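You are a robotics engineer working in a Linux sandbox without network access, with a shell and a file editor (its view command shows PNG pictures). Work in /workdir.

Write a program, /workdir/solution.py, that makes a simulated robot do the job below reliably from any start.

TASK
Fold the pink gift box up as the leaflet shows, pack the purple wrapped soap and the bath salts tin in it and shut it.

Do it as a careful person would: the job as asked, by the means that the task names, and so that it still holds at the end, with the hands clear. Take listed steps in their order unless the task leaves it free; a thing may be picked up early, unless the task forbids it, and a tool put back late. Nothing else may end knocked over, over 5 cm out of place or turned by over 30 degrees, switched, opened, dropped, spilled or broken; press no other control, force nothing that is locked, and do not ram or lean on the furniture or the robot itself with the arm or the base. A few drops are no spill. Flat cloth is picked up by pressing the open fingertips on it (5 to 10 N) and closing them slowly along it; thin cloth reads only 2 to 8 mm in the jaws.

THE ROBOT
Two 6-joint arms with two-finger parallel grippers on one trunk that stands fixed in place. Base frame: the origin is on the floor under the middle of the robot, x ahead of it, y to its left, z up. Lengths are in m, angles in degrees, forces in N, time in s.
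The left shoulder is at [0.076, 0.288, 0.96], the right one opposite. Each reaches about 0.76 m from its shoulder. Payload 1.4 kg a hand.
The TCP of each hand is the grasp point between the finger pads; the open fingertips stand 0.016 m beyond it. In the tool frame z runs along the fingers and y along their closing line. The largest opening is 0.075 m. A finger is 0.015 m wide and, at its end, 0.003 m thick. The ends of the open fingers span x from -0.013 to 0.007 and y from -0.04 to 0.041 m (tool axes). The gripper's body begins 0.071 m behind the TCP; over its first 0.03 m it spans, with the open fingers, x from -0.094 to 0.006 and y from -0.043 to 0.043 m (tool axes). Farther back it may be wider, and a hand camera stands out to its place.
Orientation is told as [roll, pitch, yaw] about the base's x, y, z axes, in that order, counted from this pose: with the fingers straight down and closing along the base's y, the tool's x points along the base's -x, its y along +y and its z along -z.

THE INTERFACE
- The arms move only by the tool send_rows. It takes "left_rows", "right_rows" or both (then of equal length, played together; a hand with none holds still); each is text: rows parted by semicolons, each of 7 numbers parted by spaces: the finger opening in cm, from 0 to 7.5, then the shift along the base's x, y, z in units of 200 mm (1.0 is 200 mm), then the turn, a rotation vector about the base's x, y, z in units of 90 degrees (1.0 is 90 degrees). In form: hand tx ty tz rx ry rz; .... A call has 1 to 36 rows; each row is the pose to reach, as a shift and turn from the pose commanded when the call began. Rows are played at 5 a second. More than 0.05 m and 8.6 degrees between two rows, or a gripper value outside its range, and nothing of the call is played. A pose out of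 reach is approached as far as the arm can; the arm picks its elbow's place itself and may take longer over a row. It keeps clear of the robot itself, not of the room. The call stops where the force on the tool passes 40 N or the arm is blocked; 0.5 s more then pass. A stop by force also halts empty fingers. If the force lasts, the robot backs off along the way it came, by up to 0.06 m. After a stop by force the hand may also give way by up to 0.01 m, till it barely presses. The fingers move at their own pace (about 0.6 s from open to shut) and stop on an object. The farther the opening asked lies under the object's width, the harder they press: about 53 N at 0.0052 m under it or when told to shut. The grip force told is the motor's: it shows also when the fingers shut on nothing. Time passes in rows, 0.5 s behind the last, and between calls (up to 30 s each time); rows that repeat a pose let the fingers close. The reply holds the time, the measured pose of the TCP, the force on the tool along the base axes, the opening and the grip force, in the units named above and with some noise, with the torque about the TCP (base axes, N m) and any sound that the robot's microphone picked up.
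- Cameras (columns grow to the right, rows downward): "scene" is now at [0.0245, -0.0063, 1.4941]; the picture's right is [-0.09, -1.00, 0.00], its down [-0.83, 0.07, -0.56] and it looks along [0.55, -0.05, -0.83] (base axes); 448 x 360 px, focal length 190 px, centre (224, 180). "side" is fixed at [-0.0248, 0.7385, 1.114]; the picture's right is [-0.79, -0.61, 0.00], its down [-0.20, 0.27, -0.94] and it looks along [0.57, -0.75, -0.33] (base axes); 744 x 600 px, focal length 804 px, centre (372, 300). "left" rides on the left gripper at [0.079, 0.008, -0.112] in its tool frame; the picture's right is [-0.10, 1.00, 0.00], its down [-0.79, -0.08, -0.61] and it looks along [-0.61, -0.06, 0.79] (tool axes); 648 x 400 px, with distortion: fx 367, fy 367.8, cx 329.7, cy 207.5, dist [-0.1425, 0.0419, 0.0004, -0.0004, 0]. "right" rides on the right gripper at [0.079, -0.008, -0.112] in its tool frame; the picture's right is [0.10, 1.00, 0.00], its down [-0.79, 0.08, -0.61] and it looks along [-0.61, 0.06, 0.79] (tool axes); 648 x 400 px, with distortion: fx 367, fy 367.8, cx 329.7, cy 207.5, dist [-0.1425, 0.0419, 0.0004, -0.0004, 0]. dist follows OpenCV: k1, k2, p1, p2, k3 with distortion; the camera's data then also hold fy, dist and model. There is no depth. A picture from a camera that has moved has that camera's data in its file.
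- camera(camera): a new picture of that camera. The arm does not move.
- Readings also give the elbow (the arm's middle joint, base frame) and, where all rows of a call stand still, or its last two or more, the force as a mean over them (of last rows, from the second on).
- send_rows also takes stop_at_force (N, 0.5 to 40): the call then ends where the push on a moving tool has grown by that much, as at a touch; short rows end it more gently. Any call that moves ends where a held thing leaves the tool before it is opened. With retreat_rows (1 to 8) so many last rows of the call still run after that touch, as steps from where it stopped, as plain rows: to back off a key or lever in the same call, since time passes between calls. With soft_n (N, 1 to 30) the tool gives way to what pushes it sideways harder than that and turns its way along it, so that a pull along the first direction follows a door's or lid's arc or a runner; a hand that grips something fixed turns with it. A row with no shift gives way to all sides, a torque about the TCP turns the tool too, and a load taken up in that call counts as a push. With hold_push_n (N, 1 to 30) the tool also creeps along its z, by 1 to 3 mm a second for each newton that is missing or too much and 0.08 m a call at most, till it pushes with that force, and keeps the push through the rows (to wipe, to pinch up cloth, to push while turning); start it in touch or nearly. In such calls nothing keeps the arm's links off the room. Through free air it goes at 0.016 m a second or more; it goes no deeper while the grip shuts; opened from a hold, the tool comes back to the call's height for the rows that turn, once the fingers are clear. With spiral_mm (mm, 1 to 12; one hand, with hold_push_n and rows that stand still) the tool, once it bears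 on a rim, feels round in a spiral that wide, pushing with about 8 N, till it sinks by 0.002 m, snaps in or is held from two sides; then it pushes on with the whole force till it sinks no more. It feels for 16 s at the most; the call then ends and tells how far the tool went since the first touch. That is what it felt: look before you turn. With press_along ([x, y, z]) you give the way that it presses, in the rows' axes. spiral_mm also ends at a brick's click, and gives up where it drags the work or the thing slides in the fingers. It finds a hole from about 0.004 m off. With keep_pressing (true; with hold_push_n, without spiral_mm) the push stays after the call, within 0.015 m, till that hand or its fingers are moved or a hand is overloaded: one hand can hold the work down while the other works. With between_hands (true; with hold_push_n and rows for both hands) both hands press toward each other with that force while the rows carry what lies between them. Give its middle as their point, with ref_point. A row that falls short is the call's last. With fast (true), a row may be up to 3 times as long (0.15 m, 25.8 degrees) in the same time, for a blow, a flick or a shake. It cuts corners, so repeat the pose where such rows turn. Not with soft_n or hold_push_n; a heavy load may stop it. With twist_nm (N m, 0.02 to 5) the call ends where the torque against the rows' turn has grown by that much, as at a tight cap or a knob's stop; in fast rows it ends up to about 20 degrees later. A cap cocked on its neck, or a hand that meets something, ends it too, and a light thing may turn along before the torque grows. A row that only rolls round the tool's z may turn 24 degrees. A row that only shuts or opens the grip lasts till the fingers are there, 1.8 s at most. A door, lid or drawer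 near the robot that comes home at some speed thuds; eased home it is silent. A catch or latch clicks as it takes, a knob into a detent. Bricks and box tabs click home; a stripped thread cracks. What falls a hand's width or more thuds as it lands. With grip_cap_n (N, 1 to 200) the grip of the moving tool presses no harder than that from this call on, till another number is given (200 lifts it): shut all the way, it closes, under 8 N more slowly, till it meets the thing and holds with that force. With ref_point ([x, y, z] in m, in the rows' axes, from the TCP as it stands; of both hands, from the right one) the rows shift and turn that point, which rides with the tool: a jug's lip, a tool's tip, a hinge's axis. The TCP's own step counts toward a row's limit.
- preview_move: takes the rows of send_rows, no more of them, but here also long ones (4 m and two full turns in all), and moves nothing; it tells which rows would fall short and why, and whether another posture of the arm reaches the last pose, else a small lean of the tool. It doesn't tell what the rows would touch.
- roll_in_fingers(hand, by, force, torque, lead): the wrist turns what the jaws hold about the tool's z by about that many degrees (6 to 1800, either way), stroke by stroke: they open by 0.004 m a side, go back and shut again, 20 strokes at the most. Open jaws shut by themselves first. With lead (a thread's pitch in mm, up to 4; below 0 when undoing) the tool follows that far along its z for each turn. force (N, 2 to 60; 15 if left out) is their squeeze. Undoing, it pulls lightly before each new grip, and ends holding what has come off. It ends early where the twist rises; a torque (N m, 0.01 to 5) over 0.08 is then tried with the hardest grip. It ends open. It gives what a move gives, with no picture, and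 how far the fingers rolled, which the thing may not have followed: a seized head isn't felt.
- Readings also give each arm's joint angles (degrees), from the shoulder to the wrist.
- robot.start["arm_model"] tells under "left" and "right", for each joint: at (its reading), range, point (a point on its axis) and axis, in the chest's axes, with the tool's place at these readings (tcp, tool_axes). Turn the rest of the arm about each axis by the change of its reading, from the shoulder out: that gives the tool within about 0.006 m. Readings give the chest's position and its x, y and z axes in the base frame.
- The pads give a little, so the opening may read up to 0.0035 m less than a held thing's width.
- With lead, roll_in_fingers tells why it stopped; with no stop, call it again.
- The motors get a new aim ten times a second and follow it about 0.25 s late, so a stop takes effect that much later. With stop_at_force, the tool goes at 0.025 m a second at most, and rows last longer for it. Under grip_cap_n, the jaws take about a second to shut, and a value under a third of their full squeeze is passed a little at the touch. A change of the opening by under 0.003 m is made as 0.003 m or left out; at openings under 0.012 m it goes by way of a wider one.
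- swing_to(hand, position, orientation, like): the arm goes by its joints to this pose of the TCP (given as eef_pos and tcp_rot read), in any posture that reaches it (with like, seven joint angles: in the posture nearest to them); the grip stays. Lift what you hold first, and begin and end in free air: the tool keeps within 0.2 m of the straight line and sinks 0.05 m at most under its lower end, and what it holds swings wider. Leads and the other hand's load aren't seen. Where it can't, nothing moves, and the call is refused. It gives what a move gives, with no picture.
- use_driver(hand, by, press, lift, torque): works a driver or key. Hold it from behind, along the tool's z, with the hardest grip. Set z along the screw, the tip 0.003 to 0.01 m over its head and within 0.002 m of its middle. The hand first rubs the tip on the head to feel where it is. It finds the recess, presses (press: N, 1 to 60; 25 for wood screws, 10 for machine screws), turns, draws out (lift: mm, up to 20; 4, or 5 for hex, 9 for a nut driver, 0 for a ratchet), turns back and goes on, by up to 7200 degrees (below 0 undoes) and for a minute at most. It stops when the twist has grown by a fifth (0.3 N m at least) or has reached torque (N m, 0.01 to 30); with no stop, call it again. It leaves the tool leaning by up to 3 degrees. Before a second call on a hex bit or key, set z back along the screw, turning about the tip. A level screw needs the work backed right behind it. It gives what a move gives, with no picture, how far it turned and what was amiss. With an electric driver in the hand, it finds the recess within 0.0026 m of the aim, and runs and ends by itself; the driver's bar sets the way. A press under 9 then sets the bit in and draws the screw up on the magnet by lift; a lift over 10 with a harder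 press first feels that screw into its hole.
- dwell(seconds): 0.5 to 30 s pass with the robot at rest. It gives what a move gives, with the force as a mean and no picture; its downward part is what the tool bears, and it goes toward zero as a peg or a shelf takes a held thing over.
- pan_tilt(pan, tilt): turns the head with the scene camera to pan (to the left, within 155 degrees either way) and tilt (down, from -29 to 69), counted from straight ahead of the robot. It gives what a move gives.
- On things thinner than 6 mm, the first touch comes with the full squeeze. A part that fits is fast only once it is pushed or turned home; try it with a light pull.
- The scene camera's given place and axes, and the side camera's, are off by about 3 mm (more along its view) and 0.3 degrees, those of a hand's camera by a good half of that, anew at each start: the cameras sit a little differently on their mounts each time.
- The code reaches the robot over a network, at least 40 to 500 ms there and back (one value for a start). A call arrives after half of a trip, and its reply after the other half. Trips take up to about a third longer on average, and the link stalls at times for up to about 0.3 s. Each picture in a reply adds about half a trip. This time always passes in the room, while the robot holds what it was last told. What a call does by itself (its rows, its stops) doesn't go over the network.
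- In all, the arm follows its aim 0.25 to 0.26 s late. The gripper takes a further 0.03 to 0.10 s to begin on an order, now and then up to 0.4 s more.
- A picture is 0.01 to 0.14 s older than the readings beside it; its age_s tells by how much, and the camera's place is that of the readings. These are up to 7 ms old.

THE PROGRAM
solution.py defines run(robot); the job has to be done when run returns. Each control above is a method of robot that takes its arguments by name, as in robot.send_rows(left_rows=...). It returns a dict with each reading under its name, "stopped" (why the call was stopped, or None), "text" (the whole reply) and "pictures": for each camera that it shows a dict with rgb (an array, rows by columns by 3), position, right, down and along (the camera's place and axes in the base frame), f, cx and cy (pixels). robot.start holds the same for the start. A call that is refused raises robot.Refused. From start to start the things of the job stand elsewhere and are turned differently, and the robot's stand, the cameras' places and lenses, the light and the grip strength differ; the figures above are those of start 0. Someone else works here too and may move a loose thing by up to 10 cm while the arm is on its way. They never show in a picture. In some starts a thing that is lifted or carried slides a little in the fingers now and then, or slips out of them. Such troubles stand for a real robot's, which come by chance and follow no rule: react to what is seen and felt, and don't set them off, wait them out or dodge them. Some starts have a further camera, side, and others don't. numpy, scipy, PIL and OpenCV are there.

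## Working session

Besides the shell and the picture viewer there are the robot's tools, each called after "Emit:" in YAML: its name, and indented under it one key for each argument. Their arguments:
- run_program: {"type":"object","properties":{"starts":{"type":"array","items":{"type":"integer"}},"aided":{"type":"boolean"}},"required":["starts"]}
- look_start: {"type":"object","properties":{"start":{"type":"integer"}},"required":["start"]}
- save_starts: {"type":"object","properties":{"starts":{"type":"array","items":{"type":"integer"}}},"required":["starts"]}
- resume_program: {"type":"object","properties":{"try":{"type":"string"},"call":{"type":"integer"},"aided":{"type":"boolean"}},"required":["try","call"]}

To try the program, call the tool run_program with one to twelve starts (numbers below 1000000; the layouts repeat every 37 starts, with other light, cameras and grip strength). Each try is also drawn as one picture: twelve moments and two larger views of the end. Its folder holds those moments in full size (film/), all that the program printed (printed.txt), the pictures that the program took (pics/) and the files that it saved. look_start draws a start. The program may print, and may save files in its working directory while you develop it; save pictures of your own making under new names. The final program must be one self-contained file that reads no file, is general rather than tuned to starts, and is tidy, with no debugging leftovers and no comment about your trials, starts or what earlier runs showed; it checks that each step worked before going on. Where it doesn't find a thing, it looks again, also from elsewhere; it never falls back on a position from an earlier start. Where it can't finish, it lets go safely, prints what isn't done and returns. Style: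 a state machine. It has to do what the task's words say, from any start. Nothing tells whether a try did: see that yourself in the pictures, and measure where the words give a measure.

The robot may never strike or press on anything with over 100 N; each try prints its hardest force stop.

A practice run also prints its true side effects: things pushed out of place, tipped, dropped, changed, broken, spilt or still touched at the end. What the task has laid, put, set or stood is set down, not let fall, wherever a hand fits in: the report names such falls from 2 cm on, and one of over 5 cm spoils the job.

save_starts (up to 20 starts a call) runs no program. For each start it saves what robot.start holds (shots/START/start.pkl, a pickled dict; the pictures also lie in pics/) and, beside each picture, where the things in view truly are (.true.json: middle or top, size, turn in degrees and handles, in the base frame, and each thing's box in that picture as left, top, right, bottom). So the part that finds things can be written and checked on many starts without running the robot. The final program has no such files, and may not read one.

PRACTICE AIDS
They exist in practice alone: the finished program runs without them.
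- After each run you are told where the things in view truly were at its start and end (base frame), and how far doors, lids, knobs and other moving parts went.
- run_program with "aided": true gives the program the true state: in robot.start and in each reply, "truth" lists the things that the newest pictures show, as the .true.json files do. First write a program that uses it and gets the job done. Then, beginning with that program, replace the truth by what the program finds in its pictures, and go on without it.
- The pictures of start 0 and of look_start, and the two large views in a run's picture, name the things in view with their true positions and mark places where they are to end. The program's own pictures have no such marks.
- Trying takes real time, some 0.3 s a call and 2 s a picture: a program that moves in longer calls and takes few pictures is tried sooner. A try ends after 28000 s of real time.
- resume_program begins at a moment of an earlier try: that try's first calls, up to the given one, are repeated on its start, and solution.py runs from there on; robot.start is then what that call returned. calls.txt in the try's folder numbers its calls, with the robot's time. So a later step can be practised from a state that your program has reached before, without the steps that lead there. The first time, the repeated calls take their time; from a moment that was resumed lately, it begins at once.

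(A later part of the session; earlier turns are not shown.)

```bash
cd /workdir; cat dev/build.py; cat src/90_dev.py
```

```text
"""build.py [final] [key=value ...] [state=run/state_N.bin]"""
import sys, glob, base64, ast
final = 'final' in sys.argv[1:]
text = '\n\n'.join(open(f).read().strip('\n') + '\n' for f in sorted(glob.glob('/workdir/src/[1-8]*.py')))
if not final:
    cfg, extra = {}, ''
    for a in sys.argv[1:]:
        k, v = a.split('=', 1)
        if k == 'state':
            r, n = v.split(':'); v = base64.b64encode(open(glob.glob(f'/workdir/runs/{r}*/state_{int(n):04d}.bin')[0], 'rb').read()).decode()
        elif k == 'until': v = v.split(',')
        elif k == 'extra': extra = open(f'/workdir/dev/{v}.py').read()
        elif k != "patch": v = eval(v)
        cfg[k] = v
    text += open('/workdir/src/90_dev.py').read().replace('#CONFIG#', f'CONFIG = {cfg!r}') + extra
compile(text, 'solution.py', 'exec'); open('/workdir/solution.py', 'w').write(text); print(len(text.splitlines()), 'lines')


# ================================================================ development hooks
import base64, io, pickle, time, zlib, traceback, os
CONFIG = {}
#CONFIG#
DEV = SimpleNamespace(out=None, calls=0, truth={}, t=0, pics=0, job=None, cpu=0, views=[])
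def P(*a):
    if DEV.out is None: DEV.out = open('out.txt', 'w')
    print(f'[{DEV.calls} t{DEV.t:.0f} c{time.process_time() - DEV.cpu:.0f}]', *a, file=DEV.out, flush=True)
def fm(v): return ','.join(str(int(round(x))) for x in v)
def short(n): return n.replace('pink gift box ', '').replace('lid wing', 'wing').replace('lid flap', 'flap')
def ab(k): return ''.join(w[0] for w in k.split()) if ' ' in k else k
def angles(A): return ' '.join(f'{ab(k)}={v:.0f}' for k, v in A.items() if abs(v) > 1.5)
def true_box():
    t = DEV.truth.get('pink gift box')
    if not t: return ''
    A = {short(k): v['now'] for k, v in DEV.truth.items() if k.startswith('pink gift box ') and 'now' in v}
    return f"{fm(np.array(t['centre']) * 1000)} yaw {t['yaw']:.1f} tilt {t.get('tilt', 0):.0f} " + angles({k: A[k] for k in PANELS if k in A})
def est_box(box): return f"{fm(box.point(0, 0, 0, 'base') * 1000)} yaw {wrapped(heading(box.place)):.1f} " + angles(box.angle)

def tru(name): return next((v['now'] for k, v in DEV.truth.items() if short(k) == name), 0)
def NOTE(s, skill, o, box):
    if not DEV.truth or not CONFIG.get('notes', 1): return
    arm = o.arm; H = box.hinge(skill.name); R = H[:3, :3].T; z = -(R @ arm.pose()[:3, 2]); a = tru(skill.name)
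    tips = [apply(inv(H) @ arm.pose(), inner_tip(o, m * arm.width())) * 1000 for m in (1, -1)]
    P(f'   {s:7} a={a:5.1f} lean {np.degrees(np.arctan2(-z[0], z[2])):5.1f} w {arm.width() * 1000:.1f} g {arm.grip()} pin {fm(tips[0])} out {fm(tips[1])}',
      'card', fm(R @ (DEV.truth['pink gift box']['centre'] - box.point(0, 0, 0, 'base')) * 1000), 'F', fm(R @ arm.rig.reading[arm.hand + '_force']), 'cmd', fm([np.linalg.norm(gap(arm.commanded, arm.read())[:3]) * 1000]))
_call = Rig.call
def call(self, name, **k):
    try: r = _call(self, name, **k)
    except Setback as e: P('REFUSED', name, e); raise
    DEV.calls += 1; DEV.t = r.get('time', DEV.t)
    for t in r.get('truth') or []: DEV.truth[t['name']] = t
    if name == 'camera' and CONFIG.get('pics', 1):
        for c, p in r['pictures'].items(): cv2.imwrite(f'my_{DEV.calls:04d}_{c}.jpg', p['rgb'][..., ::-1], [cv2.IMWRITE_JPEG_QUALITY, 92])
    if r.get('stopped'): P('  stopped:', r['stopped'][:90])
    if 'heard' in r['text']: P('  ', re.findall('heard:.*', r['text']))
    if 'out of reach' in r['text']: P('   out of reach')
    return r
Rig.call = call

def changes():
    now = true_box().replace('yaw ', 'y=').replace('tilt ', 't=').split(); old = getattr(DEV, 'told', []); DEV.told = now
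    return ' '.join([w for w in now if w not in old] + [w.split('=')[0] + '=0' for w in old if '=' in w and not any(v.startswith(w.split('=')[0] + '=') for v in now)])
_move = Rig.move
def move(self, keys, **k):
    f = sys._getframe(1)
    while f.f_code.co_name in ('go', 'move'): f = f.f_back
    try: _move(self, keys, **k)
    finally:
        if CONFIG.get('moves', 1) and f.f_code.co_name not in ('travel',):
            for a in keys:
                P(f"    {f.f_code.co_name[:4]}:{f.f_lineno % 1000} {a.hand[0]} miss {fm(a.miss() * 1000)} w{a.width() * 1000:.0f} {'p ' + fm(a.push) if a.push.any() else ''} F {fm(self.reading[a.hand + '_force'])}",
                  changes() if CONFIG.get('moves', 1) > 1 else '')
import sys
Rig.move = move

def traced(cls, name, before=None, after=None):
    old = getattr(cls, name)
    def new(self, *a, **k):
        if before: before(self, *a, **k)
        r = old(self, *a, **k)
        if after: after(self, r, *a, **k)
        return r
    new.__name__ = name
    setattr(cls, name, new)

def light(view):
    v = copy.copy(view); v.__dict__.pop('odds', None); v.__dict__.pop('arm', None)
    return dict(pose=v.pose, f=v.f, centre=v.centre, size=v.size, clear=cv2.imencode('.png', v.clear)[1], jpg=cv2.imencode('.jpg', v.rgb[..., ::-1], [cv2.IMWRITE_JPEG_QUALITY, 96])[1])
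def keep(kind, bench, views, **more):
    if CONFIG.get('pics', 1):
        pickle.dump(dict(views=[light(v) for v in views], place=bench.box.place, angle=bench.box.angle, fixed=bench.fixed, unsure=bench.unsure,
                         guesses=[g.angle for g in bench.guesses], truth=DEV.truth, **more), open(f'v_{DEV.calls:04d}_{kind}.pkl', 'wb'))
def fit_text(f): return f'n {f.count}/{f.expected} share {f.share:.2f} score {f.score:.0f} missed {[ab(m) for m in f.missed]}'
def explained(b, f, views):
    P('  explain', len(views), fit_text(f), '|', est_box(f.box))
    keep('look', b, views, fit=(f.box.place, f.box.angle, [v.pose for v in f.views]))
traced(Bench, 'explain', None, explained)
traced(Bench, 'look', None, lambda b, r: (P('SEEN ', est_box(b.box)), P('TRUE ', true_box())))
traced(Bench, 'register', None, lambda b, f, v, reach: (P('  register', fit_text(f), fm(gap(f.views[0].pose, v.pose) * np.repeat([1000, 57.3], 3))),
                                                      keep('reg', b, [v], fit=(f.box.place, f.box.angle, [u.pose for u in f.views]))))
traced(Bench, 'survey', None, lambda b, r, pan: P('SURVEY', est_box(b.box), '| true', true_box(), '| edge', fm(b.planner.edge[:2, 3] * 1000),
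       {k: fm(t.pose[:3, 3] * 1000) for k, t in b.planner.things.items()}))
traced(Bench, 'find', None, lambda b, r, g: P('FOUND', g.name, fm(g.place[:3, 3] * 1000), round(heading(g.place)), 'packed' * (g.spot is not None),
       '| true', [(fm(np.array(t['centre']) * 1000), t.get('yaw')) for k, t in DEV.truth.items() if k == g.name]))
_fit_arm = fit_arm
def fit_arm(arm, fits, values, centre):
    v, m = _fit_arm(arm, fits, values, centre)
    P('  cal', arm.hand, np.degrees(v[:6]).round(1), 'moved', fm(v[12:15] * 1000), np.degrees(v[15:]).round(1), 'misfit', m.round(1)); return v, m
_refine = refine
def refine(views, box, *a):
    f = _refine(views, box, *a)
    if sys._getframe(1).f_code.co_name == 'glance':
        P('  glance', fit_text(f), 'view', (gap(f.views[0].pose, views[0].pose) * np.repeat([1000, 57.3], 3)).round(1), 'box', fm(gap(f.box.place, box.place)[:2] * 1000))
        keep('glance', DEV.job.bench, views, fit=(f.box.place, f.box.angle, [u.pose for u in f.views]))
    return f
def option(o): return o.arm.hand + ' ' + ' '.join(f'{k}={v:.2f}' if isinstance(v, float) else f'{k}={v}' for k, v in vars(o).items() if np.isscalar(v))
def chose(j, r):
    if r.__name__ == 'carry': P('== CARRY for', j.skill.label, option(j.leg), '->', est_box(j.bench.box.at(j.leg.moves[-1] @ j.bench.box.place))[:24])
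    elif r.__name__ == 'work': P('== WORK', j.skill.label, ' | '.join(map(option, j.picks)))
    else: P('==', r.__name__)

class Saver(pickle.Pickler):
    def persistent_id(self, o):
        if o is DEV.job.bench.rig.robot: return 'robot'
        if isinstance(o, type) and globals().get(o.__name__) is o and o.__module__ == Box.__module__: return 'class ' + o.__name__
        if callable(o) and getattr(o, '__name__', '') == '<lambda>': return 'tint %d' % [g.tint for g in DEV.job.bench.gifts].index(o)
        if isinstance(o, np.ndarray) and o.size > 200000 and (o.ndim == 3 or o.dtype == np.float32): return 'none'
        if o is DEV.job.bench.rig.reading: return 'reading'
class Loader(pickle.Unpickler):
    def persistent_load(self, k):
        return {'robot': DEV.robot, 'none': None, 'reading': DEV.robot.start}[k] if ' ' not in k else globals().get(k[6:], SimpleNamespace) if k[0] == 'c' else gifts()[int(k[5:])].tint
class Stop(BaseException): pass
def choosing(j):
    if CONFIG.get('save', 1):
        b = io.BytesIO(); Saver(b).dump((j, DEV.calls, DEV.truth)); open(f'state_{DEV.calls:04d}.bin', 'wb').write(zlib.compress(b.getvalue()))
    if any(s.label.endswith(w) for w in CONFIG.get('until', []) for s in j.open_steps()) or DEV.t > CONFIG.get('time', 1e9) + DEV.t0: raise Stop
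traced(Job, 'choose', choosing, chose)
traced(Job, 'after', lambda j, e, s: None if isinstance(e, Setback) else P('CRASH', traceback.format_exc()))
_print = print
def print(*a, **k):
    if 'file' not in k: P('PRINT', *a)
    _print(*a, **k)

def run(robot):
    DEV.cpu, DEV.robot, DEV.t0 = time.process_time(), robot, robot.start.get('time', 0)
    try:
        if 'state' in CONFIG and not (robot.start.get('time', 9) < 0.5):
            DEV.job, DEV.calls, DEV.truth = Loader(io.BytesIO(zlib.decompress(base64.b64decode(CONFIG['state'])))).load()
            DEV.job.start = DEV.job.choose
            exec(CONFIG.get('patch', ''), globals(), dict(job=DEV.job, bench=DEV.job.bench))
        else:
            for t in robot.start.get('truth') or []: DEV.truth[t['name']] = t
            DEV.job = Job(robot)
        DEV.job.run()
    except Stop: P('STOP')
    except Exception: P('CRASH', traceback.format_exc()); _print('CRASH', traceback.format_exc()[-300:])
    P('END', true_box(), dict(DEV.job.tries), 'setbacks', DEV.job.setbacks)
```

```bash
cd /workdir; python3 dev/build.py moves=2
```

```text
2536 lines
```

Emit:
run_program:
  starts: [5,7,34,15,20,33,1,24]
  aided: true

```text
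start 5: the program ran to its end; ended at 1920 s after 607 calls; force stops 0; side effects: none; picture: runs/098_start5/film.png
truly, at the start (base frame, m): pink gift box middle [0.488, 0.076, 0.721], turned 163.0 degrees; purple wrapped soap middle [0.562, -0.322, 0.734], turned -93.0 degrees; pink gift box inside top [0.487, 0.074, 0.723], turned 163.0 degrees; bath salts tin middle [0.477, -0.312, 0.734], turned -97.0 degrees; pink gift box right front ear middle [0.415, 0.201, 0.721], turned to -0.0 degrees (shut 90.0, open 0.0); black soap tray middle [0.52, -0.317, 0.724], turned -97.0 degrees; pink gift box inner wall middle [0.534, 0.223, 0.721], turned to -0.0 degrees (shut 90.0, open 0.0); pink gift box wall top middle [0.526, 0.196, 0.721], turned to -0.0 degrees (shut 90.0, open 0.0); pink gift box right side middle [0.386, 0.108, 0.721], turned to -0.0 degrees (shut 90.0, open 0.0); pink gift box front wall middle [0.517, 0.169, 0.721], turned to -0.0 degrees (shut 90.0, open 0.0); pink gift box lid flap middle [0.405, -0.188, 0.721], turned to 0.0 degrees (shut 90.0, open 0.0)
truly, at the end (base frame, m): pink gift box middle [0.432, 0.021, 0.721], turned 21.0 degrees; purple wrapped soap middle [0.401, 0.014, 0.733], turned 112.0 degrees; pink gift box inside top [0.431, 0.023, 0.723], turned 21.0 degrees; bath salts tin middle [0.467, 0.04, 0.733], turned -116.0 degrees; black soap tray middle [0.52, -0.317, 0.724], turned -97.0 degrees; pink gift box back wall middle [0.406, 0.089, 0.747], turned to 87.6 degrees (shut 90.0, open 0.0); pink gift box right back ear middle [0.457, 0.103, 0.747], turned to 91.4 degrees (shut 90.0, open 0.0); pink gift box left back ear middle [0.358, 0.066, 0.747], turned to 91.4 degrees (shut 90.0,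 open 0.0); pink gift box left front ear middle [0.407, -0.061, 0.747], turned to 89.6 degrees (shut 90.0, open 0.0); pink gift box wall top middle [0.456, -0.043, 0.773], turned to 80.7 degrees (shut 90.0, open 0.0); pink gift box front wall middle [0.457, -0.046, 0.747], turned to 89.5 degrees (shut 90.0, open 0.0)
truly, parts that move: pink gift box right front ear turns from 90 (shut) to 0 (open) degrees: -0 at the start, -0.1 to 110.7 on the way, 89.6 at the end; pink gift box inner wall turns from 90 (shut) to 0 (open) degrees: -0 at the start, -0 to 108.3 on the way, 98.4 at the end; pink gift box wall top turns from 90 (shut) to 0 (open) degrees: -0 at the start, -0 to 96.3 on the way, 80.7 at the end; pink gift box right side turns from 90 (shut) to 0 (open) degrees: -0 at the start, -0 to 132.6 on the way, 89.2 at the end; pink gift box front wall turns from 90 (shut) to 0 (open) degrees: -0 at the start, -0 to 90.5 on the way, 89.5 at the end; pink gift box lid flap turns from 90 (shut) to 0 (open) degrees: 0 at the start, 0 to 115.5 on the way, 88.6 at the end; pink gift box lid turns from 90 (shut) to 0 (open) degrees: 0 at the start, -0.1 to 90.9 on the way, 90.9 at the end; pink gift box right lid wing turns from 90 (shut) to 0 (open) degrees: 0 at the start, 0 to 165 on the way, 98.3 at the end
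The box is folded, packed and shut.

start 7: the program ran to its end; ended at 1946 s after 600 calls; force stops 0; side effects: none; picture: runs/098_start7/film.png
truly, at the start (base frame, m): pink gift box middle [0.501, 0.246, 0.721], turned 33.0 degrees; purple wrapped soap middle [0.582, -0.192, 0.734], turned -67.0 degrees; pink gift box inside top [0.5, 0.248, 0.723], turned 33.0 degrees; bath salts tin middle [0.501, -0.22, 0.734], turned -71.0 degrees; pink gift box left side middle [0.411, 0.188, 0.721], turned to 0.0 degrees (shut 90.0, open 0.0); pink gift box left back ear middle [0.359, 0.27, 0.721], turned to 0.0 degrees (shut 90.0, open 0.0); pink gift box left front ear middle [0.464, 0.106, 0.721], turned to -0.0 degrees (shut 90.0, open 0.0); pink gift box back wall middle [0.449, 0.328, 0.721], turned to -0.0 degrees (shut 90.0, open 0.0); pink gift box left lid wing middle [0.316, 0.356, 0.721], turned to 0.0 degrees (shut 90.0, open 0.0); pink gift box front wall middle [0.554, 0.164, 0.721], turned to -0.0 degrees (shut 90.0, open 0.0); pink gift box wall top middle [0.569, 0.14, 0.721], turned to -0.0 degrees (shut 90.0, open 0.0); pink gift box lid middle [0.399, 0.405, 0.721], turned to -0.0 degrees (shut 90.0, open 0.0); pink gift box inner wall middle [0.585, 0.116, 0.721], turned to 0.0 degrees (shut 90.0, open 0.0); pink gift box right side middle [0.591, 0.304, 0.721], turned to -0.0 degrees (shut 90.0, open 0.0); pink gift box right back ear middle [0.539, 0.385, 0.721], turned to 0.0 degrees (shut 90.0, open 0.0); pink gift box lid flap middle [0.352, 0.479, 0.721], turned to 0.0 degrees (shut 90.0, open 0.0)
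truly, at the end (base frame, m): pink gift box middle [0.45, 0.012, 0.721], turned 16.0 degrees; purple wrapped soap middle [0.425, 0.002, 0.733], turned 106.0 degrees; pink gift box inside top [0.45, 0.014, 0.723], turned 16.0 degrees; bath salts tin middle [0.481, 0.024, 0.733], turned 6.0 degrees; black soap tray middle [0.541, -0.206, 0.724], turned -71.0 degrees; pink gift box back wall middle [0.43, 0.082, 0.747], turned to 87.7 degrees (shut 90.0, open 0.0); pink gift box left back ear middle [0.38, 0.063, 0.747], turned to 89.5 degrees (shut 90.0, open 0.0); pink gift box right back ear middle [0.482, 0.093, 0.747], turned to 89.4 degrees (shut 90.0, open 0.0); pink gift box left front ear middle [0.419, -0.068, 0.747], turned to 89.6 degrees (shut 90.0, open 0.0); pink gift box wall top middle [0.469, -0.054, 0.773], turned to 87.4 degrees (shut 90.0, open 0.0)
truly, parts that move: pink gift box left side turns from 90 (shut) to 0 (open) degrees: 0 at the start, 0 to 135.7 on the way, 89.4 at the end; pink gift box left back ear turns from 90 (shut) to 0 (open) degrees: 0 at the start, -2.5 to 155.4 on the way, 89.5 at the end; pink gift box left front ear turns from 90 (shut) to 0 (open) degrees: -0 at the start, -2.6 to 111.7 on the way, 89.6 at the end; pink gift box back wall turns from 90 (shut) to 0 (open) degrees: -0 at the start, -0.9 to 90.5 on the way, 87.7 at the end; pink gift box left lid wing turns from 90 (shut) to 0 (open) degrees: 0 at the start, 0 to 164.1 on the way, 97.4 at the end; pink gift box front wall turns from 90 (shut) to 0 (open) degrees: -0 at the start, -0.6 to 90.5 on the way, 89.4 at the end; pink gift box wall top turns from 90 (shut) to 0 (open) degrees: -0 at the start, -0 to 97.5 on the way, 87.4 at the end; pink gift box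 lid turns from 90 (shut) to 0 (open) degrees: -0 at the start, -0.3 to 93.2 on the way, 93.2 at the end
The box is folded, packed and shut.

start 34: the program ran to its end; ended at 2233 s after 713 calls; force stops 2, the hardest at 40 N; side effects: wj goods tray was pushed out of place; picture: runs/098_start34/film.png
truly, at the start (base frame, m): pink gift box middle [0.474, 0.274, 0.721], turned -174.0 degrees; purple wrapped soap middle [0.544, -0.098, 0.734], turned -82.0 degrees; pink gift box inside top [0.474, 0.272, 0.723], turned -174.0 degrees; bath salts tin middle [0.458, -0.105, 0.734], turned -86.0 degrees; pink gift box right front ear middle [0.358, 0.36, 0.721], turned to -0.0 degrees (shut 90.0, open 0.0); pink gift box inner wall middle [0.458, 0.427, 0.721], turned to -0.0 degrees (shut 90.0, open 0.0); pink gift box wall top middle [0.461, 0.399, 0.721], turned to -0.0 degrees (shut 90.0, open 0.0); pink gift box front wall middle [0.464, 0.37, 0.721], turned to -0.0 degrees (shut 90.0, open 0.0); pink gift box right side middle [0.367, 0.263, 0.721], turned to -0.0 degrees (shut 90.0, open 0.0); black soap tray middle [0.501, -0.102, 0.724], turned -86.0 degrees; pink gift box left front ear middle [0.571, 0.381, 0.721], turned to -0.0 degrees (shut 90.0, open 0.0)
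truly, at the end (base frame, m): pink gift box middle [0.383, 0.19, 0.721], turned -179.0 degrees; purple wrapped soap middle [0.356, 0.183, 0.733], turned 90.0 degrees; pink gift box inside top [0.383, 0.188, 0.723], turned -179.0 degrees; bath salts tin middle [0.41, 0.189, 0.733], turned -86.0 degrees; pink gift box wall top middle [0.382, 0.258, 0.773], turned to 83.6 degrees (shut 90.0, open 0.0); pink gift box right front ear middle [0.33, 0.258, 0.747], turned to 89.6 degrees (shut 90.0, open 0.0); pink gift box front wall middle [0.382, 0.262, 0.747], turned to 89.5 degrees (shut 90.0, open 0.0); pink gift box lid flap middle [0.382, 0.25, 0.752], turned to 87.6 degrees (shut 90.0, open 0.0); pink gift box inner wall middle [0.382, 0.254, 0.748], turned to 95.6 degrees (shut 90.0, open 0.0); pink gift box left front ear middle [0.435, 0.259, 0.747], turned to 89.6 degrees (shut 90.0, open 0.0); pink gift box right lid wing middle [0.307, 0.185, 0.754], turned to 92.2 degrees (shut 90.0, open 0.0); pink gift box right side middle [0.301, 0.189, 0.747], turned to 89.3 degrees (shut 90.0, open 0.0); pink gift box lid middle [0.383, 0.183, 0.773], turned to 92.1 degrees (shut 90.0, open 0.0); pink gift box left lid wing middle [0.458, 0.187, 0.754], turned to 96.7 degrees (shut 90.0, open 0.0); pink gift box left side middle [0.465, 0.191, 0.747], turned to 89.3 degrees (shut 90.0, open 0.0); pink gift box right back ear middle [0.331, 0.121, 0.747], turned to 89.6 degrees (shut 90.0, open 0.0)
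truly, parts that move: pink gift box right front ear turns from 90 (shut) to 0 (open) degrees: -0 at the start, -1.3 to 112.2 on the way, 89.6 at the end; pink gift box inner wall turns from 90 (shut) to 0 (open) degrees: -0 at the start, -0 to 104.7 on the way, 95.6 at the end; pink gift box wall top turns from 90 (shut) to 0 (open) degrees: -0 at the start, -0 to 94.4 on the way, 83.6 at the end; pink gift box front wall turns from 90 (shut) to 0 (open) degrees: -0 at the start, -1 to 90.5 on the way, 89.5 at the end; pink gift box right side turns from 90 (shut) to 0 (open) degrees: -0 at the start, -0 to 134.9 on the way, 89.3 at the end; pink gift box left front ear turns from 90 (shut) to 0 (open) degrees: -0 at the start, -0 to 111.2 on the way, 89.6 at the end; pink gift box right back ear turns from 90 (shut) to 0 (open) degrees: 0 at the start, -1.3 to 154.9 on the way, 89.6 at the end; pink gift box back wall turns from 90 (shut) to 0 (open) degrees: -0 at the start, -0.9 to 90.5 on the way, 87.6 at the end
Setback: stopped in row 6 (left hand): the force on the tool passed its limit at 40 N (the readings are from after the stop)
Setback: stopped in row 2 (left hand): the force on the tool passed its limit at 40 N (the readings are from after the stop)
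Setback: the purple wrapped soap is not in the fingers
Setback: the purple wrapped soap is not in the fingers
Setback: the purple wrapped soap is not in the fingers
Setback: the left arm cannot follow
The box is folded, packed and shut.

start 15: the program ran to its end; ended at 1953 s after 564 calls; force stops 0; side effects: none; picture: runs/098_start15/film.png
truly, at the start (base frame, m): pink gift box middle [0.486, 0.102, 0.721], turned 145.0 degrees; purple wrapped soap middle [0.555, -0.261, 0.734], turned -93.0 degrees; pink gift box inside top [0.485, 0.101, 0.723], turned 145.0 degrees; bath salts tin middle [0.47, -0.25, 0.734], turned -97.0 degrees; pink gift box lid flap middle [0.325, -0.123, 0.721], turned to 0.0 degrees (shut 90.0, open 0.0); pink gift box left lid wing middle [0.452, -0.11, 0.721], turned to 0.0 degrees (shut 90.0, open 0.0); pink gift box lid middle [0.376, -0.052, 0.721], turned to -0.0 degrees (shut 90.0, open 0.0); black soap tray middle [0.513, -0.256, 0.724], turned -97.0 degrees; pink gift box right lid wing middle [0.296, 0.001, 0.721], turned to 0.0 degrees (shut 90.0, open 0.0); pink gift box right front ear middle [0.455, 0.244, 0.721], turned to -0.0 degrees (shut 90.0, open 0.0); pink gift box left back ear middle [0.517, -0.039, 0.721], turned to 0.0 degrees (shut 90.0, open 0.0); pink gift box back wall middle [0.429, 0.023, 0.721], turned to -0.0 degrees (shut 90.0, open 0.0); pink gift box right side middle [0.398, 0.164, 0.721], turned to -0.0 degrees (shut 90.0, open 0.0); pink gift box right back ear middle [0.342, 0.085, 0.721], turned to 0.0 degrees (shut 90.0, open 0.0); pink gift box inner wall middle [0.575, 0.228, 0.721], turned to -0.0 degrees (shut 90.0, open 0.0); pink gift box wall top middle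 [0.559, 0.205, 0.721], turned to -0.0 degrees (shut 90.0, open 0.0)
truly, at the end (base frame, m): pink gift box middle [0.414, 0.004, 0.721], turned 157.0 degrees; purple wrapped soap middle [0.44, -0.011, 0.733], turned 67.0 degrees; pink gift box inside top [0.413, 0.003, 0.723], turned 157.0 degrees; bath salts tin middle [0.381, 0.014, 0.733], turned -142.0 degrees; black soap tray middle [0.512, -0.256, 0.724], turned -97.0 degrees; pink gift box right front ear middle [0.393, 0.088, 0.747], turned to 89.6 degrees (shut 90.0, open 0.0); pink gift box wall top middle [0.441, 0.067, 0.773], turned to 90.4 degrees (shut 90.0, open 0.0); pink gift box left back ear middle [0.435, -0.079, 0.747], turned to 89.6 degrees (shut 90.0, open 0.0); pink gift box back wall middle [0.385, -0.062, 0.747], turned to 87.6 degrees (shut 90.0, open 0.0); pink gift box front wall middle [0.442, 0.07, 0.747], turned to 89.4 degrees (shut 90.0, open 0.0); pink gift box inner wall middle [0.439, 0.064, 0.747], turned to 88.8 degrees (shut 90.0, open 0.0); pink gift box lid flap middle [0.438, 0.06, 0.75], turned to 86.8 degrees (shut 90.0, open 0.0); pink gift box right side middle [0.339, 0.037, 0.747], turned to 89.6 degrees (shut 90.0, open 0.0); pink gift box right lid wing middle [0.342, 0.031, 0.753], turned to 90.5 degrees (shut 90.0, open 0.0); pink gift box right back ear middle [0.338, -0.037, 0.747], turned to 89.6 degrees (shut 90.0, open 0.0)
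truly, parts that move: pink gift box lid flap turns from 90 (shut) to 0 (open) degrees: 0 at the start, 0 to 125.7 on the way, 86.8 at the end; pink gift box left lid wing turns from 90 (shut) to 0 (open) degrees: 0 at the start, 0 to 154.2 on the way, 91.5 at the end; pink gift box lid turns from 90 (shut) to 0 (open) degrees: -0 at the start, -0.3 to 92.9 on the way, 92.9 at the end; pink gift box right lid wing turns from 90 (shut) to 0 (open) degrees: 0 at the start, 0 to 152.4 on the way, 90.5 at the end; pink gift box right front ear turns from 90 (shut) to 0 (open) degrees: -0 at the start, -2.6 to 111.5 on the way, 89.6 at the end; pink gift box left back ear turns from 90 (shut) to 0 (open) degrees: 0 at the start, -0.3 to 156.2 on the way, 89.6 at the end; pink gift box back wall turns from 90 (shut) to 0 (open) degrees: -0 at the start, -0.9 to 90.5 on the way, 87.6 at the end; pink gift box right side turns from 90 (shut) to 0 (open) degrees: -0 at the start, -0 to 135.7 on the way, 89.6 at the end
The box is folded, packed and shut.

start 20: the program ran to its end; ended at 2150 s after 617 calls; force stops 0; side effects: none; picture: runs/098_start20/film.png
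truly, at the start (base frame, m): pink gift box middle [0.552, 0.21, 0.721], turned 143.0 degrees; purple wrapped soap middle [0.643, -0.156, 0.734], turned -78.0 degrees; pink gift box inside top [0.551, 0.208, 0.723], turned 143.0 degrees; bath salts tin middle [0.558, -0.168, 0.734], turned -82.0 degrees; pink gift box right front ear middle [0.525, 0.352, 0.721], turned to -0.0 degrees (shut 90.0, open 0.0); pink gift box right side middle [0.466, 0.274, 0.721], turned to -0.0 degrees (shut 90.0, open 0.0); pink gift box right back ear middle [0.408, 0.197, 0.721], turned to 0.0 degrees (shut 90.0, open 0.0)
truly, at the end (base frame, m): pink gift box middle [0.513, 0.16, 0.721], turned 0.0 degrees; purple wrapped soap middle [0.487, 0.159, 0.733], turned 88.0 degrees; pink gift box inside top [0.513, 0.162, 0.723], turned 0.0 degrees; bath salts tin middle [0.552, 0.166, 0.733], turned 78.0 degrees; pink gift box left back ear middle [0.459, 0.228, 0.747], turned to 89.4 degrees (shut 90.0, open 0.0); pink gift box back wall middle [0.512, 0.233, 0.747], turned to 87.5 degrees (shut 90.0, open 0.0); pink gift box left lid wing middle [0.436, 0.163, 0.754], turned to 90.0 degrees (shut 90.0, open 0.0); pink gift box left side middle [0.431, 0.159, 0.747], turned to 89.2 degrees (shut 90.0, open 0.0); pink gift box lid middle [0.513, 0.167, 0.773], turned to 92.0 degrees (shut 90.0, open 0.0); pink gift box right back ear middle [0.565, 0.229, 0.747], turned to 89.4 degrees (shut 90.0, open 0.0); pink gift box left front ear middle [0.46, 0.091, 0.747], turned to 89.6 degrees (shut 90.0, open 0.0); pink gift box wall top middle [0.513, 0.091, 0.773], turned to 90.4 degrees (shut 90.0, open 0.0); pink gift box lid flap middle [0.513, 0.1, 0.753], turned to 87.6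 degrees (shut 90.0, open 0.0); pink gift box right lid wing middle [0.59, 0.164, 0.754], turned to 89.5 degrees (shut 90.0, open 0.0); pink gift box inner wall middle [0.513, 0.095, 0.747], turned to 88.8 degrees (shut 90.0, open 0.0); pink gift box right side middle [0.594, 0.16, 0.747], turned to 89.2 degrees (shut 90.0, open 0.0)
truly, parts that move: pink gift box right front ear turns from 90 (shut) to 0 (open) degrees: -0 at the start, -5.5 to 111.3 on the way, 89.6 at the end; pink gift box right side turns from 90 (shut) to 0 (open) degrees: -0 at the start, -0 to 137.2 on the way, 89.2 at the end; pink gift box right back ear turns from 90 (shut) to 0 (open) degrees: 0 at the start, -5.5 to 156 on the way, 89.4 at the end; pink gift box right lid wing turns from 90 (shut) to 0 (open) degrees: 0 at the start, 0 to 150.6 on the way, 89.5 at the end; pink gift box front wall turns from 90 (shut) to 0 (open) degrees: -0 at the start, -1.6 to 90.5 on the way, 89.4 at the end; pink gift box wall top turns from 90 (shut) to 0 (open) degrees: -0 at the start, -0.3 to 97.3 on the way, 90.4 at the end; pink gift box back wall turns from 90 (shut) to 0 (open) degrees: -0 at the start, -0.9 to 90.5 on the way, 87.5 at the end; pink gift box inner wall turns from 90 (shut) to 0 (open) degrees: 0 at the start, -0.1 to 100.7 on the way, 88.8 at the end
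The box is folded, packed and shut.

start 33: the program ran to its end; ended at 2024 s after 569 calls; force stops 0; side effects: none; picture: runs/098_start33/film.png
truly, at the start (base frame, m): pink gift box middle [0.528, 0.173, 0.721], turned -173.0 degrees; purple wrapped soap middle [0.586, -0.211, 0.734], turned -89.0 degrees; pink gift box inside top [0.529, 0.171, 0.723], turned -173.0 degrees; bath salts tin middle [0.5, -0.207, 0.734], turned -93.0 degrees; pink gift box right side middle [0.422, 0.159, 0.721], turned to -0.0 degrees (shut 90.0, open 0.0); pink gift box right back ear middle [0.435, 0.063, 0.721], turned to 0.0 degrees (shut 90.0, open 0.0); pink gift box right front ear middle [0.41, 0.256, 0.721], turned to -0.0 degrees (shut 90.0, open 0.0); pink gift box back wall middle [0.541, 0.076, 0.721], turned to -0.0 degrees (shut 90.0, open 0.0); pink gift box front wall middle [0.516, 0.269, 0.721], turned to -0.0 degrees (shut 90.0, open 0.0); pink gift box right lid wing middle [0.457, -0.03, 0.721], turned to 0.0 degrees (shut 90.0, open 0.0); pink gift box wall top middle [0.513, 0.298, 0.721], turned to -0.0 degrees (shut 90.0, open 0.0); pink gift box inner wall middle [0.509, 0.326, 0.721], turned to -0.0 degrees (shut 90.0, open 0.0); pink gift box lid middle [0.552, -0.015, 0.721], turned to 0.0 degrees (shut 90.0, open 0.0); pink gift box left side middle [0.635, 0.186, 0.721], turned to -0.0 degrees (shut 90.0, open 0.0); pink gift box left back ear middle [0.647, 0.09, 0.721], turned to 0.0 degrees (shut 90.0, open 0.0); pink gift box left front ear middle [0.622, 0.283, 0.721], turned to -0.0 degrees (shut 90.0, open 0.0)
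truly, at the end (base frame, m): pink gift box middle [0.461, -0.025, 0.721], turned 8.0 degrees; purple wrapped soap middle [0.431, -0.026, 0.733], turned 98.0 degrees; pink gift box inside top [0.461, -0.023, 0.723], turned 8.0 degrees; bath salts tin middle [0.497, -0.015, 0.733], turned -125.0 degrees; pink gift box left front ear middle [0.418, -0.1, 0.747], turned to 89.6 degrees (shut 90.0, open 0.0); black soap tray middle [0.543, -0.209, 0.724], turned -93.0 degrees; pink gift box wall top middle [0.47, -0.093, 0.773], turned to 85.5 degrees (shut 90.0, open 0.0); pink gift box front wall middle [0.471, -0.096, 0.747], turned to 89.5 degrees (shut 90.0, open 0.0); pink gift box inner wall middle [0.47, -0.089, 0.748], turned to 93.7 degrees (shut 90.0, open 0.0); pink gift box lid flap middle [0.469, -0.085, 0.754], turned to 88.3 degrees (shut 90.0, open 0.0); pink gift box left side middle [0.38, -0.036, 0.747], turned to 89.4 degrees (shut 90.0, open 0.0); pink gift box left lid wing middle [0.385, -0.031, 0.755], turned to 90.3 degrees (shut 90.0, open 0.0); pink gift box right front ear middle [0.522, -0.086, 0.747], turned to 89.6 degrees (shut 90.0, open 0.0); pink gift box left back ear middle [0.399, 0.036, 0.747], turned to 90.1 degrees (shut 90.0, open 0.0)
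truly, parts that move: pink gift box right side turns from 90 (shut) to 0 (open) degrees: -0 at the start, -0 to 134.3 on the way, 89.4 at the end; pink gift box right back ear turns from 90 (shut) to 0 (open) degrees: 0 at the start, -0.3 to 155.9 on the way, 89.7 at the end; pink gift box right front ear turns from 90 (shut) to 0 (open) degrees: -0 at the start, -0.4 to 111 on the way, 89.6 at the end; pink gift box back wall turns from 90 (shut) to 0 (open) degrees: -0 at the start, -0.4 to 90.6 on the way, 87.5 at the end; pink gift box front wall turns from 90 (shut) to 0 (open) degrees: -0 at the start, -0.4 to 90.5 on the way, 89.5 at the end; pink gift box right lid wing turns from 90 (shut) to 0 (open) degrees: 0 at the start, 0 to 165.4 on the way, 98.3 at the end; pink gift box wall top turns from 90 (shut) to 0 (open) degrees: -0 at the start, -0 to 96.4 on the way, 85.5 at the end; pink gift box inner wall turns from 90 (shut) to 0 (open) degrees: -0 at the start, -0 to 108.6 on the way, 93.7 at the end
Setback: the box is not as it was
The box is folded, packed and shut.

start 1: the program ran to its end; ended at 5957 s after 1984 calls; force stops 0; side effects: wj goods tray was pushed out of place; picture: runs/098_start1/film.png
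truly, at the start (base frame, m): pink gift box middle [0.469, 0.245, 0.721], turned 168.0 degrees; purple wrapped soap middle [0.505, -0.186, 0.734], turned -75.0 degrees; pink gift box inside top [0.469, 0.244, 0.723], turned 168.0 degrees; bath salts tin middle [0.421, -0.202, 0.734], turned -79.0 degrees; pink gift box right side middle [0.364, 0.267, 0.721], turned to -0.0 degrees (shut 90.0, open 0.0); pink gift box right back ear middle [0.345, 0.172, 0.721], turned to 0.0 degrees (shut 90.0, open 0.0); pink gift box back wall middle [0.45, 0.15, 0.721], turned to -0.0 degrees (shut 90.0, open 0.0); pink gift box right front ear middle [0.384, 0.362, 0.721], turned to -0.0 degrees (shut 90.0, open 0.0); pink gift box right lid wing middle [0.336, 0.076, 0.721], turned to 0.0 degrees (shut 90.0, open 0.0); pink gift box front wall middle [0.489, 0.341, 0.721], turned to -0.0 degrees (shut 90.0, open 0.0); pink gift box lid middle [0.431, 0.06, 0.721], turned to 0.0 degrees (shut 90.0, open 0.0); pink gift box wall top middle [0.494, 0.369, 0.721], turned to -0.0 degrees (shut 90.0, open 0.0); pink gift box left side middle [0.574, 0.224, 0.721], turned to -0.0 degrees (shut 90.0, open 0.0); pink gift box left back ear middle [0.555, 0.129, 0.721], turned to 0.0 degrees (shut 90.0, open 0.0); pink gift box inner wall middle [0.5, 0.397, 0.721], turned to -0.0 degrees (shut 90.0, open 0.0); pink gift box left front ear middle [0.594, 0.319, 0.721], turned to -0.0 degrees (shut 90.0, open 0.0)
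truly, at the end (base frame, m): pink gift box middle [0.512, 0.031, 0.721], turned 130.0 degrees; purple wrapped soap middle [0.529, -0.405, 0.734], turned -80.0 degrees; pink gift box inside top [0.511, 0.03, 0.723], turned 130.0 degrees; bath salts tin middle [0.443, -0.414, 0.734], turned -84.0 degrees; black soap tray middle [0.486, -0.41, 0.724], turned -84.0 degrees; pink gift box lid flap middle [0.355, -0.101, 0.862], turned to 64.2 degrees (shut 90.0, open 0.0); pink gift box left lid wing middle [0.446, -0.124, 0.815], turned to 93.1 degrees (shut 90.0, open 0.0); pink gift box lid middle [0.389, -0.072, 0.798], turned to -0.2 degrees (shut 90.0, open 0.0); pink gift box right side middle [0.46, 0.093, 0.747], turned to 90.7 degrees (shut 90.0, open 0.0); pink gift box right front ear middle [0.531, 0.115, 0.747], turned to 89.6 degrees (shut 90.0, open 0.0); pink gift box right lid wing middle [0.349, -0.009, 0.815], turned to 99.2 degrees (shut 90.0, open 0.0)
truly, parts that move: pink gift box right side turns from 90 (shut) to 0 (open) degrees: -0 at the start, -0 to 136.2 on the way, 90.7 at the end; pink gift box right back ear turns from 90 (shut) to 0 (open) degrees: 0 at the start, -3.4 to 155.6 on the way, 90 at the end; pink gift box back wall turns from 90 (shut) to 0 (open) degrees: -0 at the start, -0.7 to 90.5 on the way, 40.9 at the end; pink gift box right front ear turns from 90 (shut) to 0 (open) degrees: -0 at the start, -3.4 to 111 on the way, 89.6 at the end; pink gift box right lid wing turns from 90 (shut) to 0 (open) degrees: 0 at the start, 0 to 165.5 on the way, 99.2 at the end; pink gift box front wall turns from 90 (shut) to 0 (open) degrees: -0 at the start, -0 to 90.5 on the way, 89.5 at the end; pink gift box lid turns from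 90 (shut) to 0 (open) degrees: 0 at the start, -0.4 to 1.6 on the way, -0.2 at the end; pink gift box wall top turns from 90 (shut) to 0 (open) degrees: -0 at the start, -0 to 91.6 on the way, 80 at the end
Setback: the purple wrapped soap is not to be seen
Setback: the purple wrapped soap is not to be seen
Setback: the purple wrapped soap is not to be seen
Setback: the purple wrapped soap is not to be seen
Setback: the purple wrapped soap is not to be seen
Setback: the purple wrapped soap is not to be seen
Setback: the purple wrapped soap is not to be seen
Setback: the purple wrapped soap is not to be seen
Setback: the purple wrapped soap is not to be seen
Setback: the purple wrapped soap is not to be seen
Setback: the purple wrapped soap is not to be seen
Setback: the purple wrapped soap is not to be seen
Setback: the purple wrapped soap is not to be seen
Setback: the purple wrapped soap is not to be seen
Setback: the purple wrapped soap is not to be seen
Setback: the purple wrapped soap is not to be seen
Setback: the purple wrapped soap is not to be seen
Setback: the purple wrapped soap is not to be seen
Setback: the purple wrapped soap is not to be seen
Setback: the purple wrapped soap is not to be seen
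Setback: the purple wrapped soap is not to be seen
Setback: the purple wrapped soap is not to be seen
Setback: the purple wrapped soap is not to be seen
Setback: the purple wrapped soap is not to be seen
Setback: the purple wrapped soap is not to be seen
Setback: the purple wrapped soap is not to be seen
Setback: the purple wrapped soap is not to be seen
Setback: the purple wrapped soap is not to be seen
Setback: the purple wrapped soap is not to be seen
Setback: the purple wrapped soap is not to be seen
Setback: the purple wrapped soap is not to be seen
Setback: the purple wrapped soap is not to be seen
Setback: the purple wrapped soap is not to be seen
Setback: the purple wrapped soap is not to be seen
Setback: the purple wrapped soap is not to be seen
Setback: the purple wrapped soap is not to be seen
Setback: the purple wrapped soap is not to be seen
Setback: the purple wrapped soap is not to be seen
Setback: the purple wrapped soap is not to be seen
Setback: the purple wrapped soap is not to be seen
Setback: the purple wrapped soap is not to be seen
Not done: stand the box on its base and all that follows.

start 24: the program ran to its end; ended at 1887 s after 599 calls; force stops 0; side effects: none; picture: runs/098_start24/film.png
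truly, at the start (base frame, m): pink gift box middle [0.419, 0.221, 0.721], turned 165.0 degrees; purple wrapped soap middle [0.459, -0.16, 0.734], turned -92.0 degrees; pink gift box inside top [0.419, 0.219, 0.723], turned 165.0 degrees; bath salts tin middle [0.374, -0.151, 0.734], turned -96.0 degrees; pink gift box right side middle [0.316, 0.247, 0.721], turned to -0.0 degrees (shut 90.0, open 0.0); pink gift box right back ear middle [0.291, 0.154, 0.721], turned to 0.0 degrees (shut 90.0, open 0.0); pink gift box right front ear middle [0.34, 0.342, 0.721], turned to -0.0 degrees (shut 90.0, open 0.0); pink gift box back wall middle [0.395, 0.126, 0.721], turned to -0.0 degrees (shut 90.0, open 0.0); pink gift box front wall middle [0.444, 0.315, 0.721], turned to -0.0 degrees (shut 90.0, open 0.0); pink gift box wall top middle [0.451, 0.343, 0.721], turned to -0.0 degrees (shut 90.0, open 0.0); pink gift box right lid wing middle [0.278, 0.059, 0.721], turned to 0.0 degrees (shut 90.0, open 0.0); pink gift box inner wall middle [0.458, 0.37, 0.721], turned to 0.0 degrees (shut 90.0, open 0.0); pink gift box lid middle [0.372, 0.037, 0.721], turned to 0.0 degrees (shut 90.0, open 0.0); pink gift box left side middle [0.523, 0.194, 0.721], turned to -0.0 degrees (shut 90.0, open 0.0); pink gift box left back ear middle [0.498, 0.1, 0.721], turned to 0.0 degrees (shut 90.0, open 0.0); pink gift box left front ear middle [0.547, 0.288, 0.721], turned to -0.0 degrees (shut 90.0, open 0.0)
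truly, at the end (base frame, m): pink gift box middle [0.401, 0.102, 0.721], turned 20.0 degrees; purple wrapped soap middle [0.371, 0.098, 0.733], turned -71.0 degrees; pink gift box inside top [0.4, 0.104, 0.723], turned 20.0 degrees; bath salts tin middle [0.423, 0.115, 0.733], turned 43.0 degrees; pink gift box back wall middle [0.377, 0.171, 0.747], turned to 87.7 degrees (shut 90.0, open 0.0); pink gift box right back ear middle [0.428, 0.184, 0.747], turned to 89.5 degrees (shut 90.0, open 0.0); pink gift box left back ear middle [0.329, 0.149, 0.746], turned to 89.5 degrees (shut 90.0, open 0.0); pink gift box lid middle [0.399, 0.109, 0.77], turned to 94.4 degrees (shut 90.0, open 0.0); black soap tray middle [0.417, -0.158, 0.724], turned -97.0 degrees; pink gift box right lid wing middle [0.471, 0.132, 0.751], turned to 93.9 degrees (shut 90.0, open 0.0); pink gift box left lid wing middle [0.329, 0.082, 0.751], turned to 98.1 degrees (shut 90.0, open 0.0); pink gift box right side middle [0.478, 0.129, 0.747], turned to 90.1 degrees (shut 90.0, open 0.0); pink gift box left side middle [0.325, 0.075, 0.747], turned to 91.4 degrees (shut 90.0, open 0.0); pink gift box wall top middle [0.424, 0.038, 0.773], turned to 88.4 degrees (shut 90.0, open 0.0); pink gift box lid flap middle [0.421, 0.045, 0.747], turned to 85.3 degrees (shut 90.0, open 0.0); pink gift box inner wall middle [0.423, 0.041, 0.748], turned to 90.8 degrees (shut 90.0, open 0.0)
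truly, parts that move: pink gift box right side turns from 90 (shut) to 0 (open) degrees: -0 at the start, -0 to 135.6 on the way, 90.1 at the end; pink gift box right back ear turns from 90 (shut) to 0 (open) degrees: 0 at the start, -2.4 to 155.3 on the way, 89.5 at the end; pink gift box right front ear turns from 90 (shut) to 0 (open) degrees: -0 at the start, -2.4 to 110.2 on the way, 89.6 at the end; pink gift box back wall turns from 90 (shut) to 0 (open) degrees: -0 at the start, -0.7 to 90.6 on the way, 87.7 at the end; pink gift box front wall turns from 90 (shut) to 0 (open) degrees: -0 at the start, -1.4 to 90.5 on the way, 89.4 at the end; pink gift box wall top turns from 90 (shut) to 0 (open) degrees: -0 at the start, -0.2 to 97.3 on the way, 88.4 at the end; pink gift box right lid wing turns from 90 (shut) to 0 (open) degrees: 0 at the start, 0 to 157.7 on the way, 93.9 at the end; pink gift box inner wall turns from 90 (shut) to 0 (open) degrees: 0 at the start, 0 to 109.6 on the way, 90.8 at the end
The box is folded, packed and shut.
```

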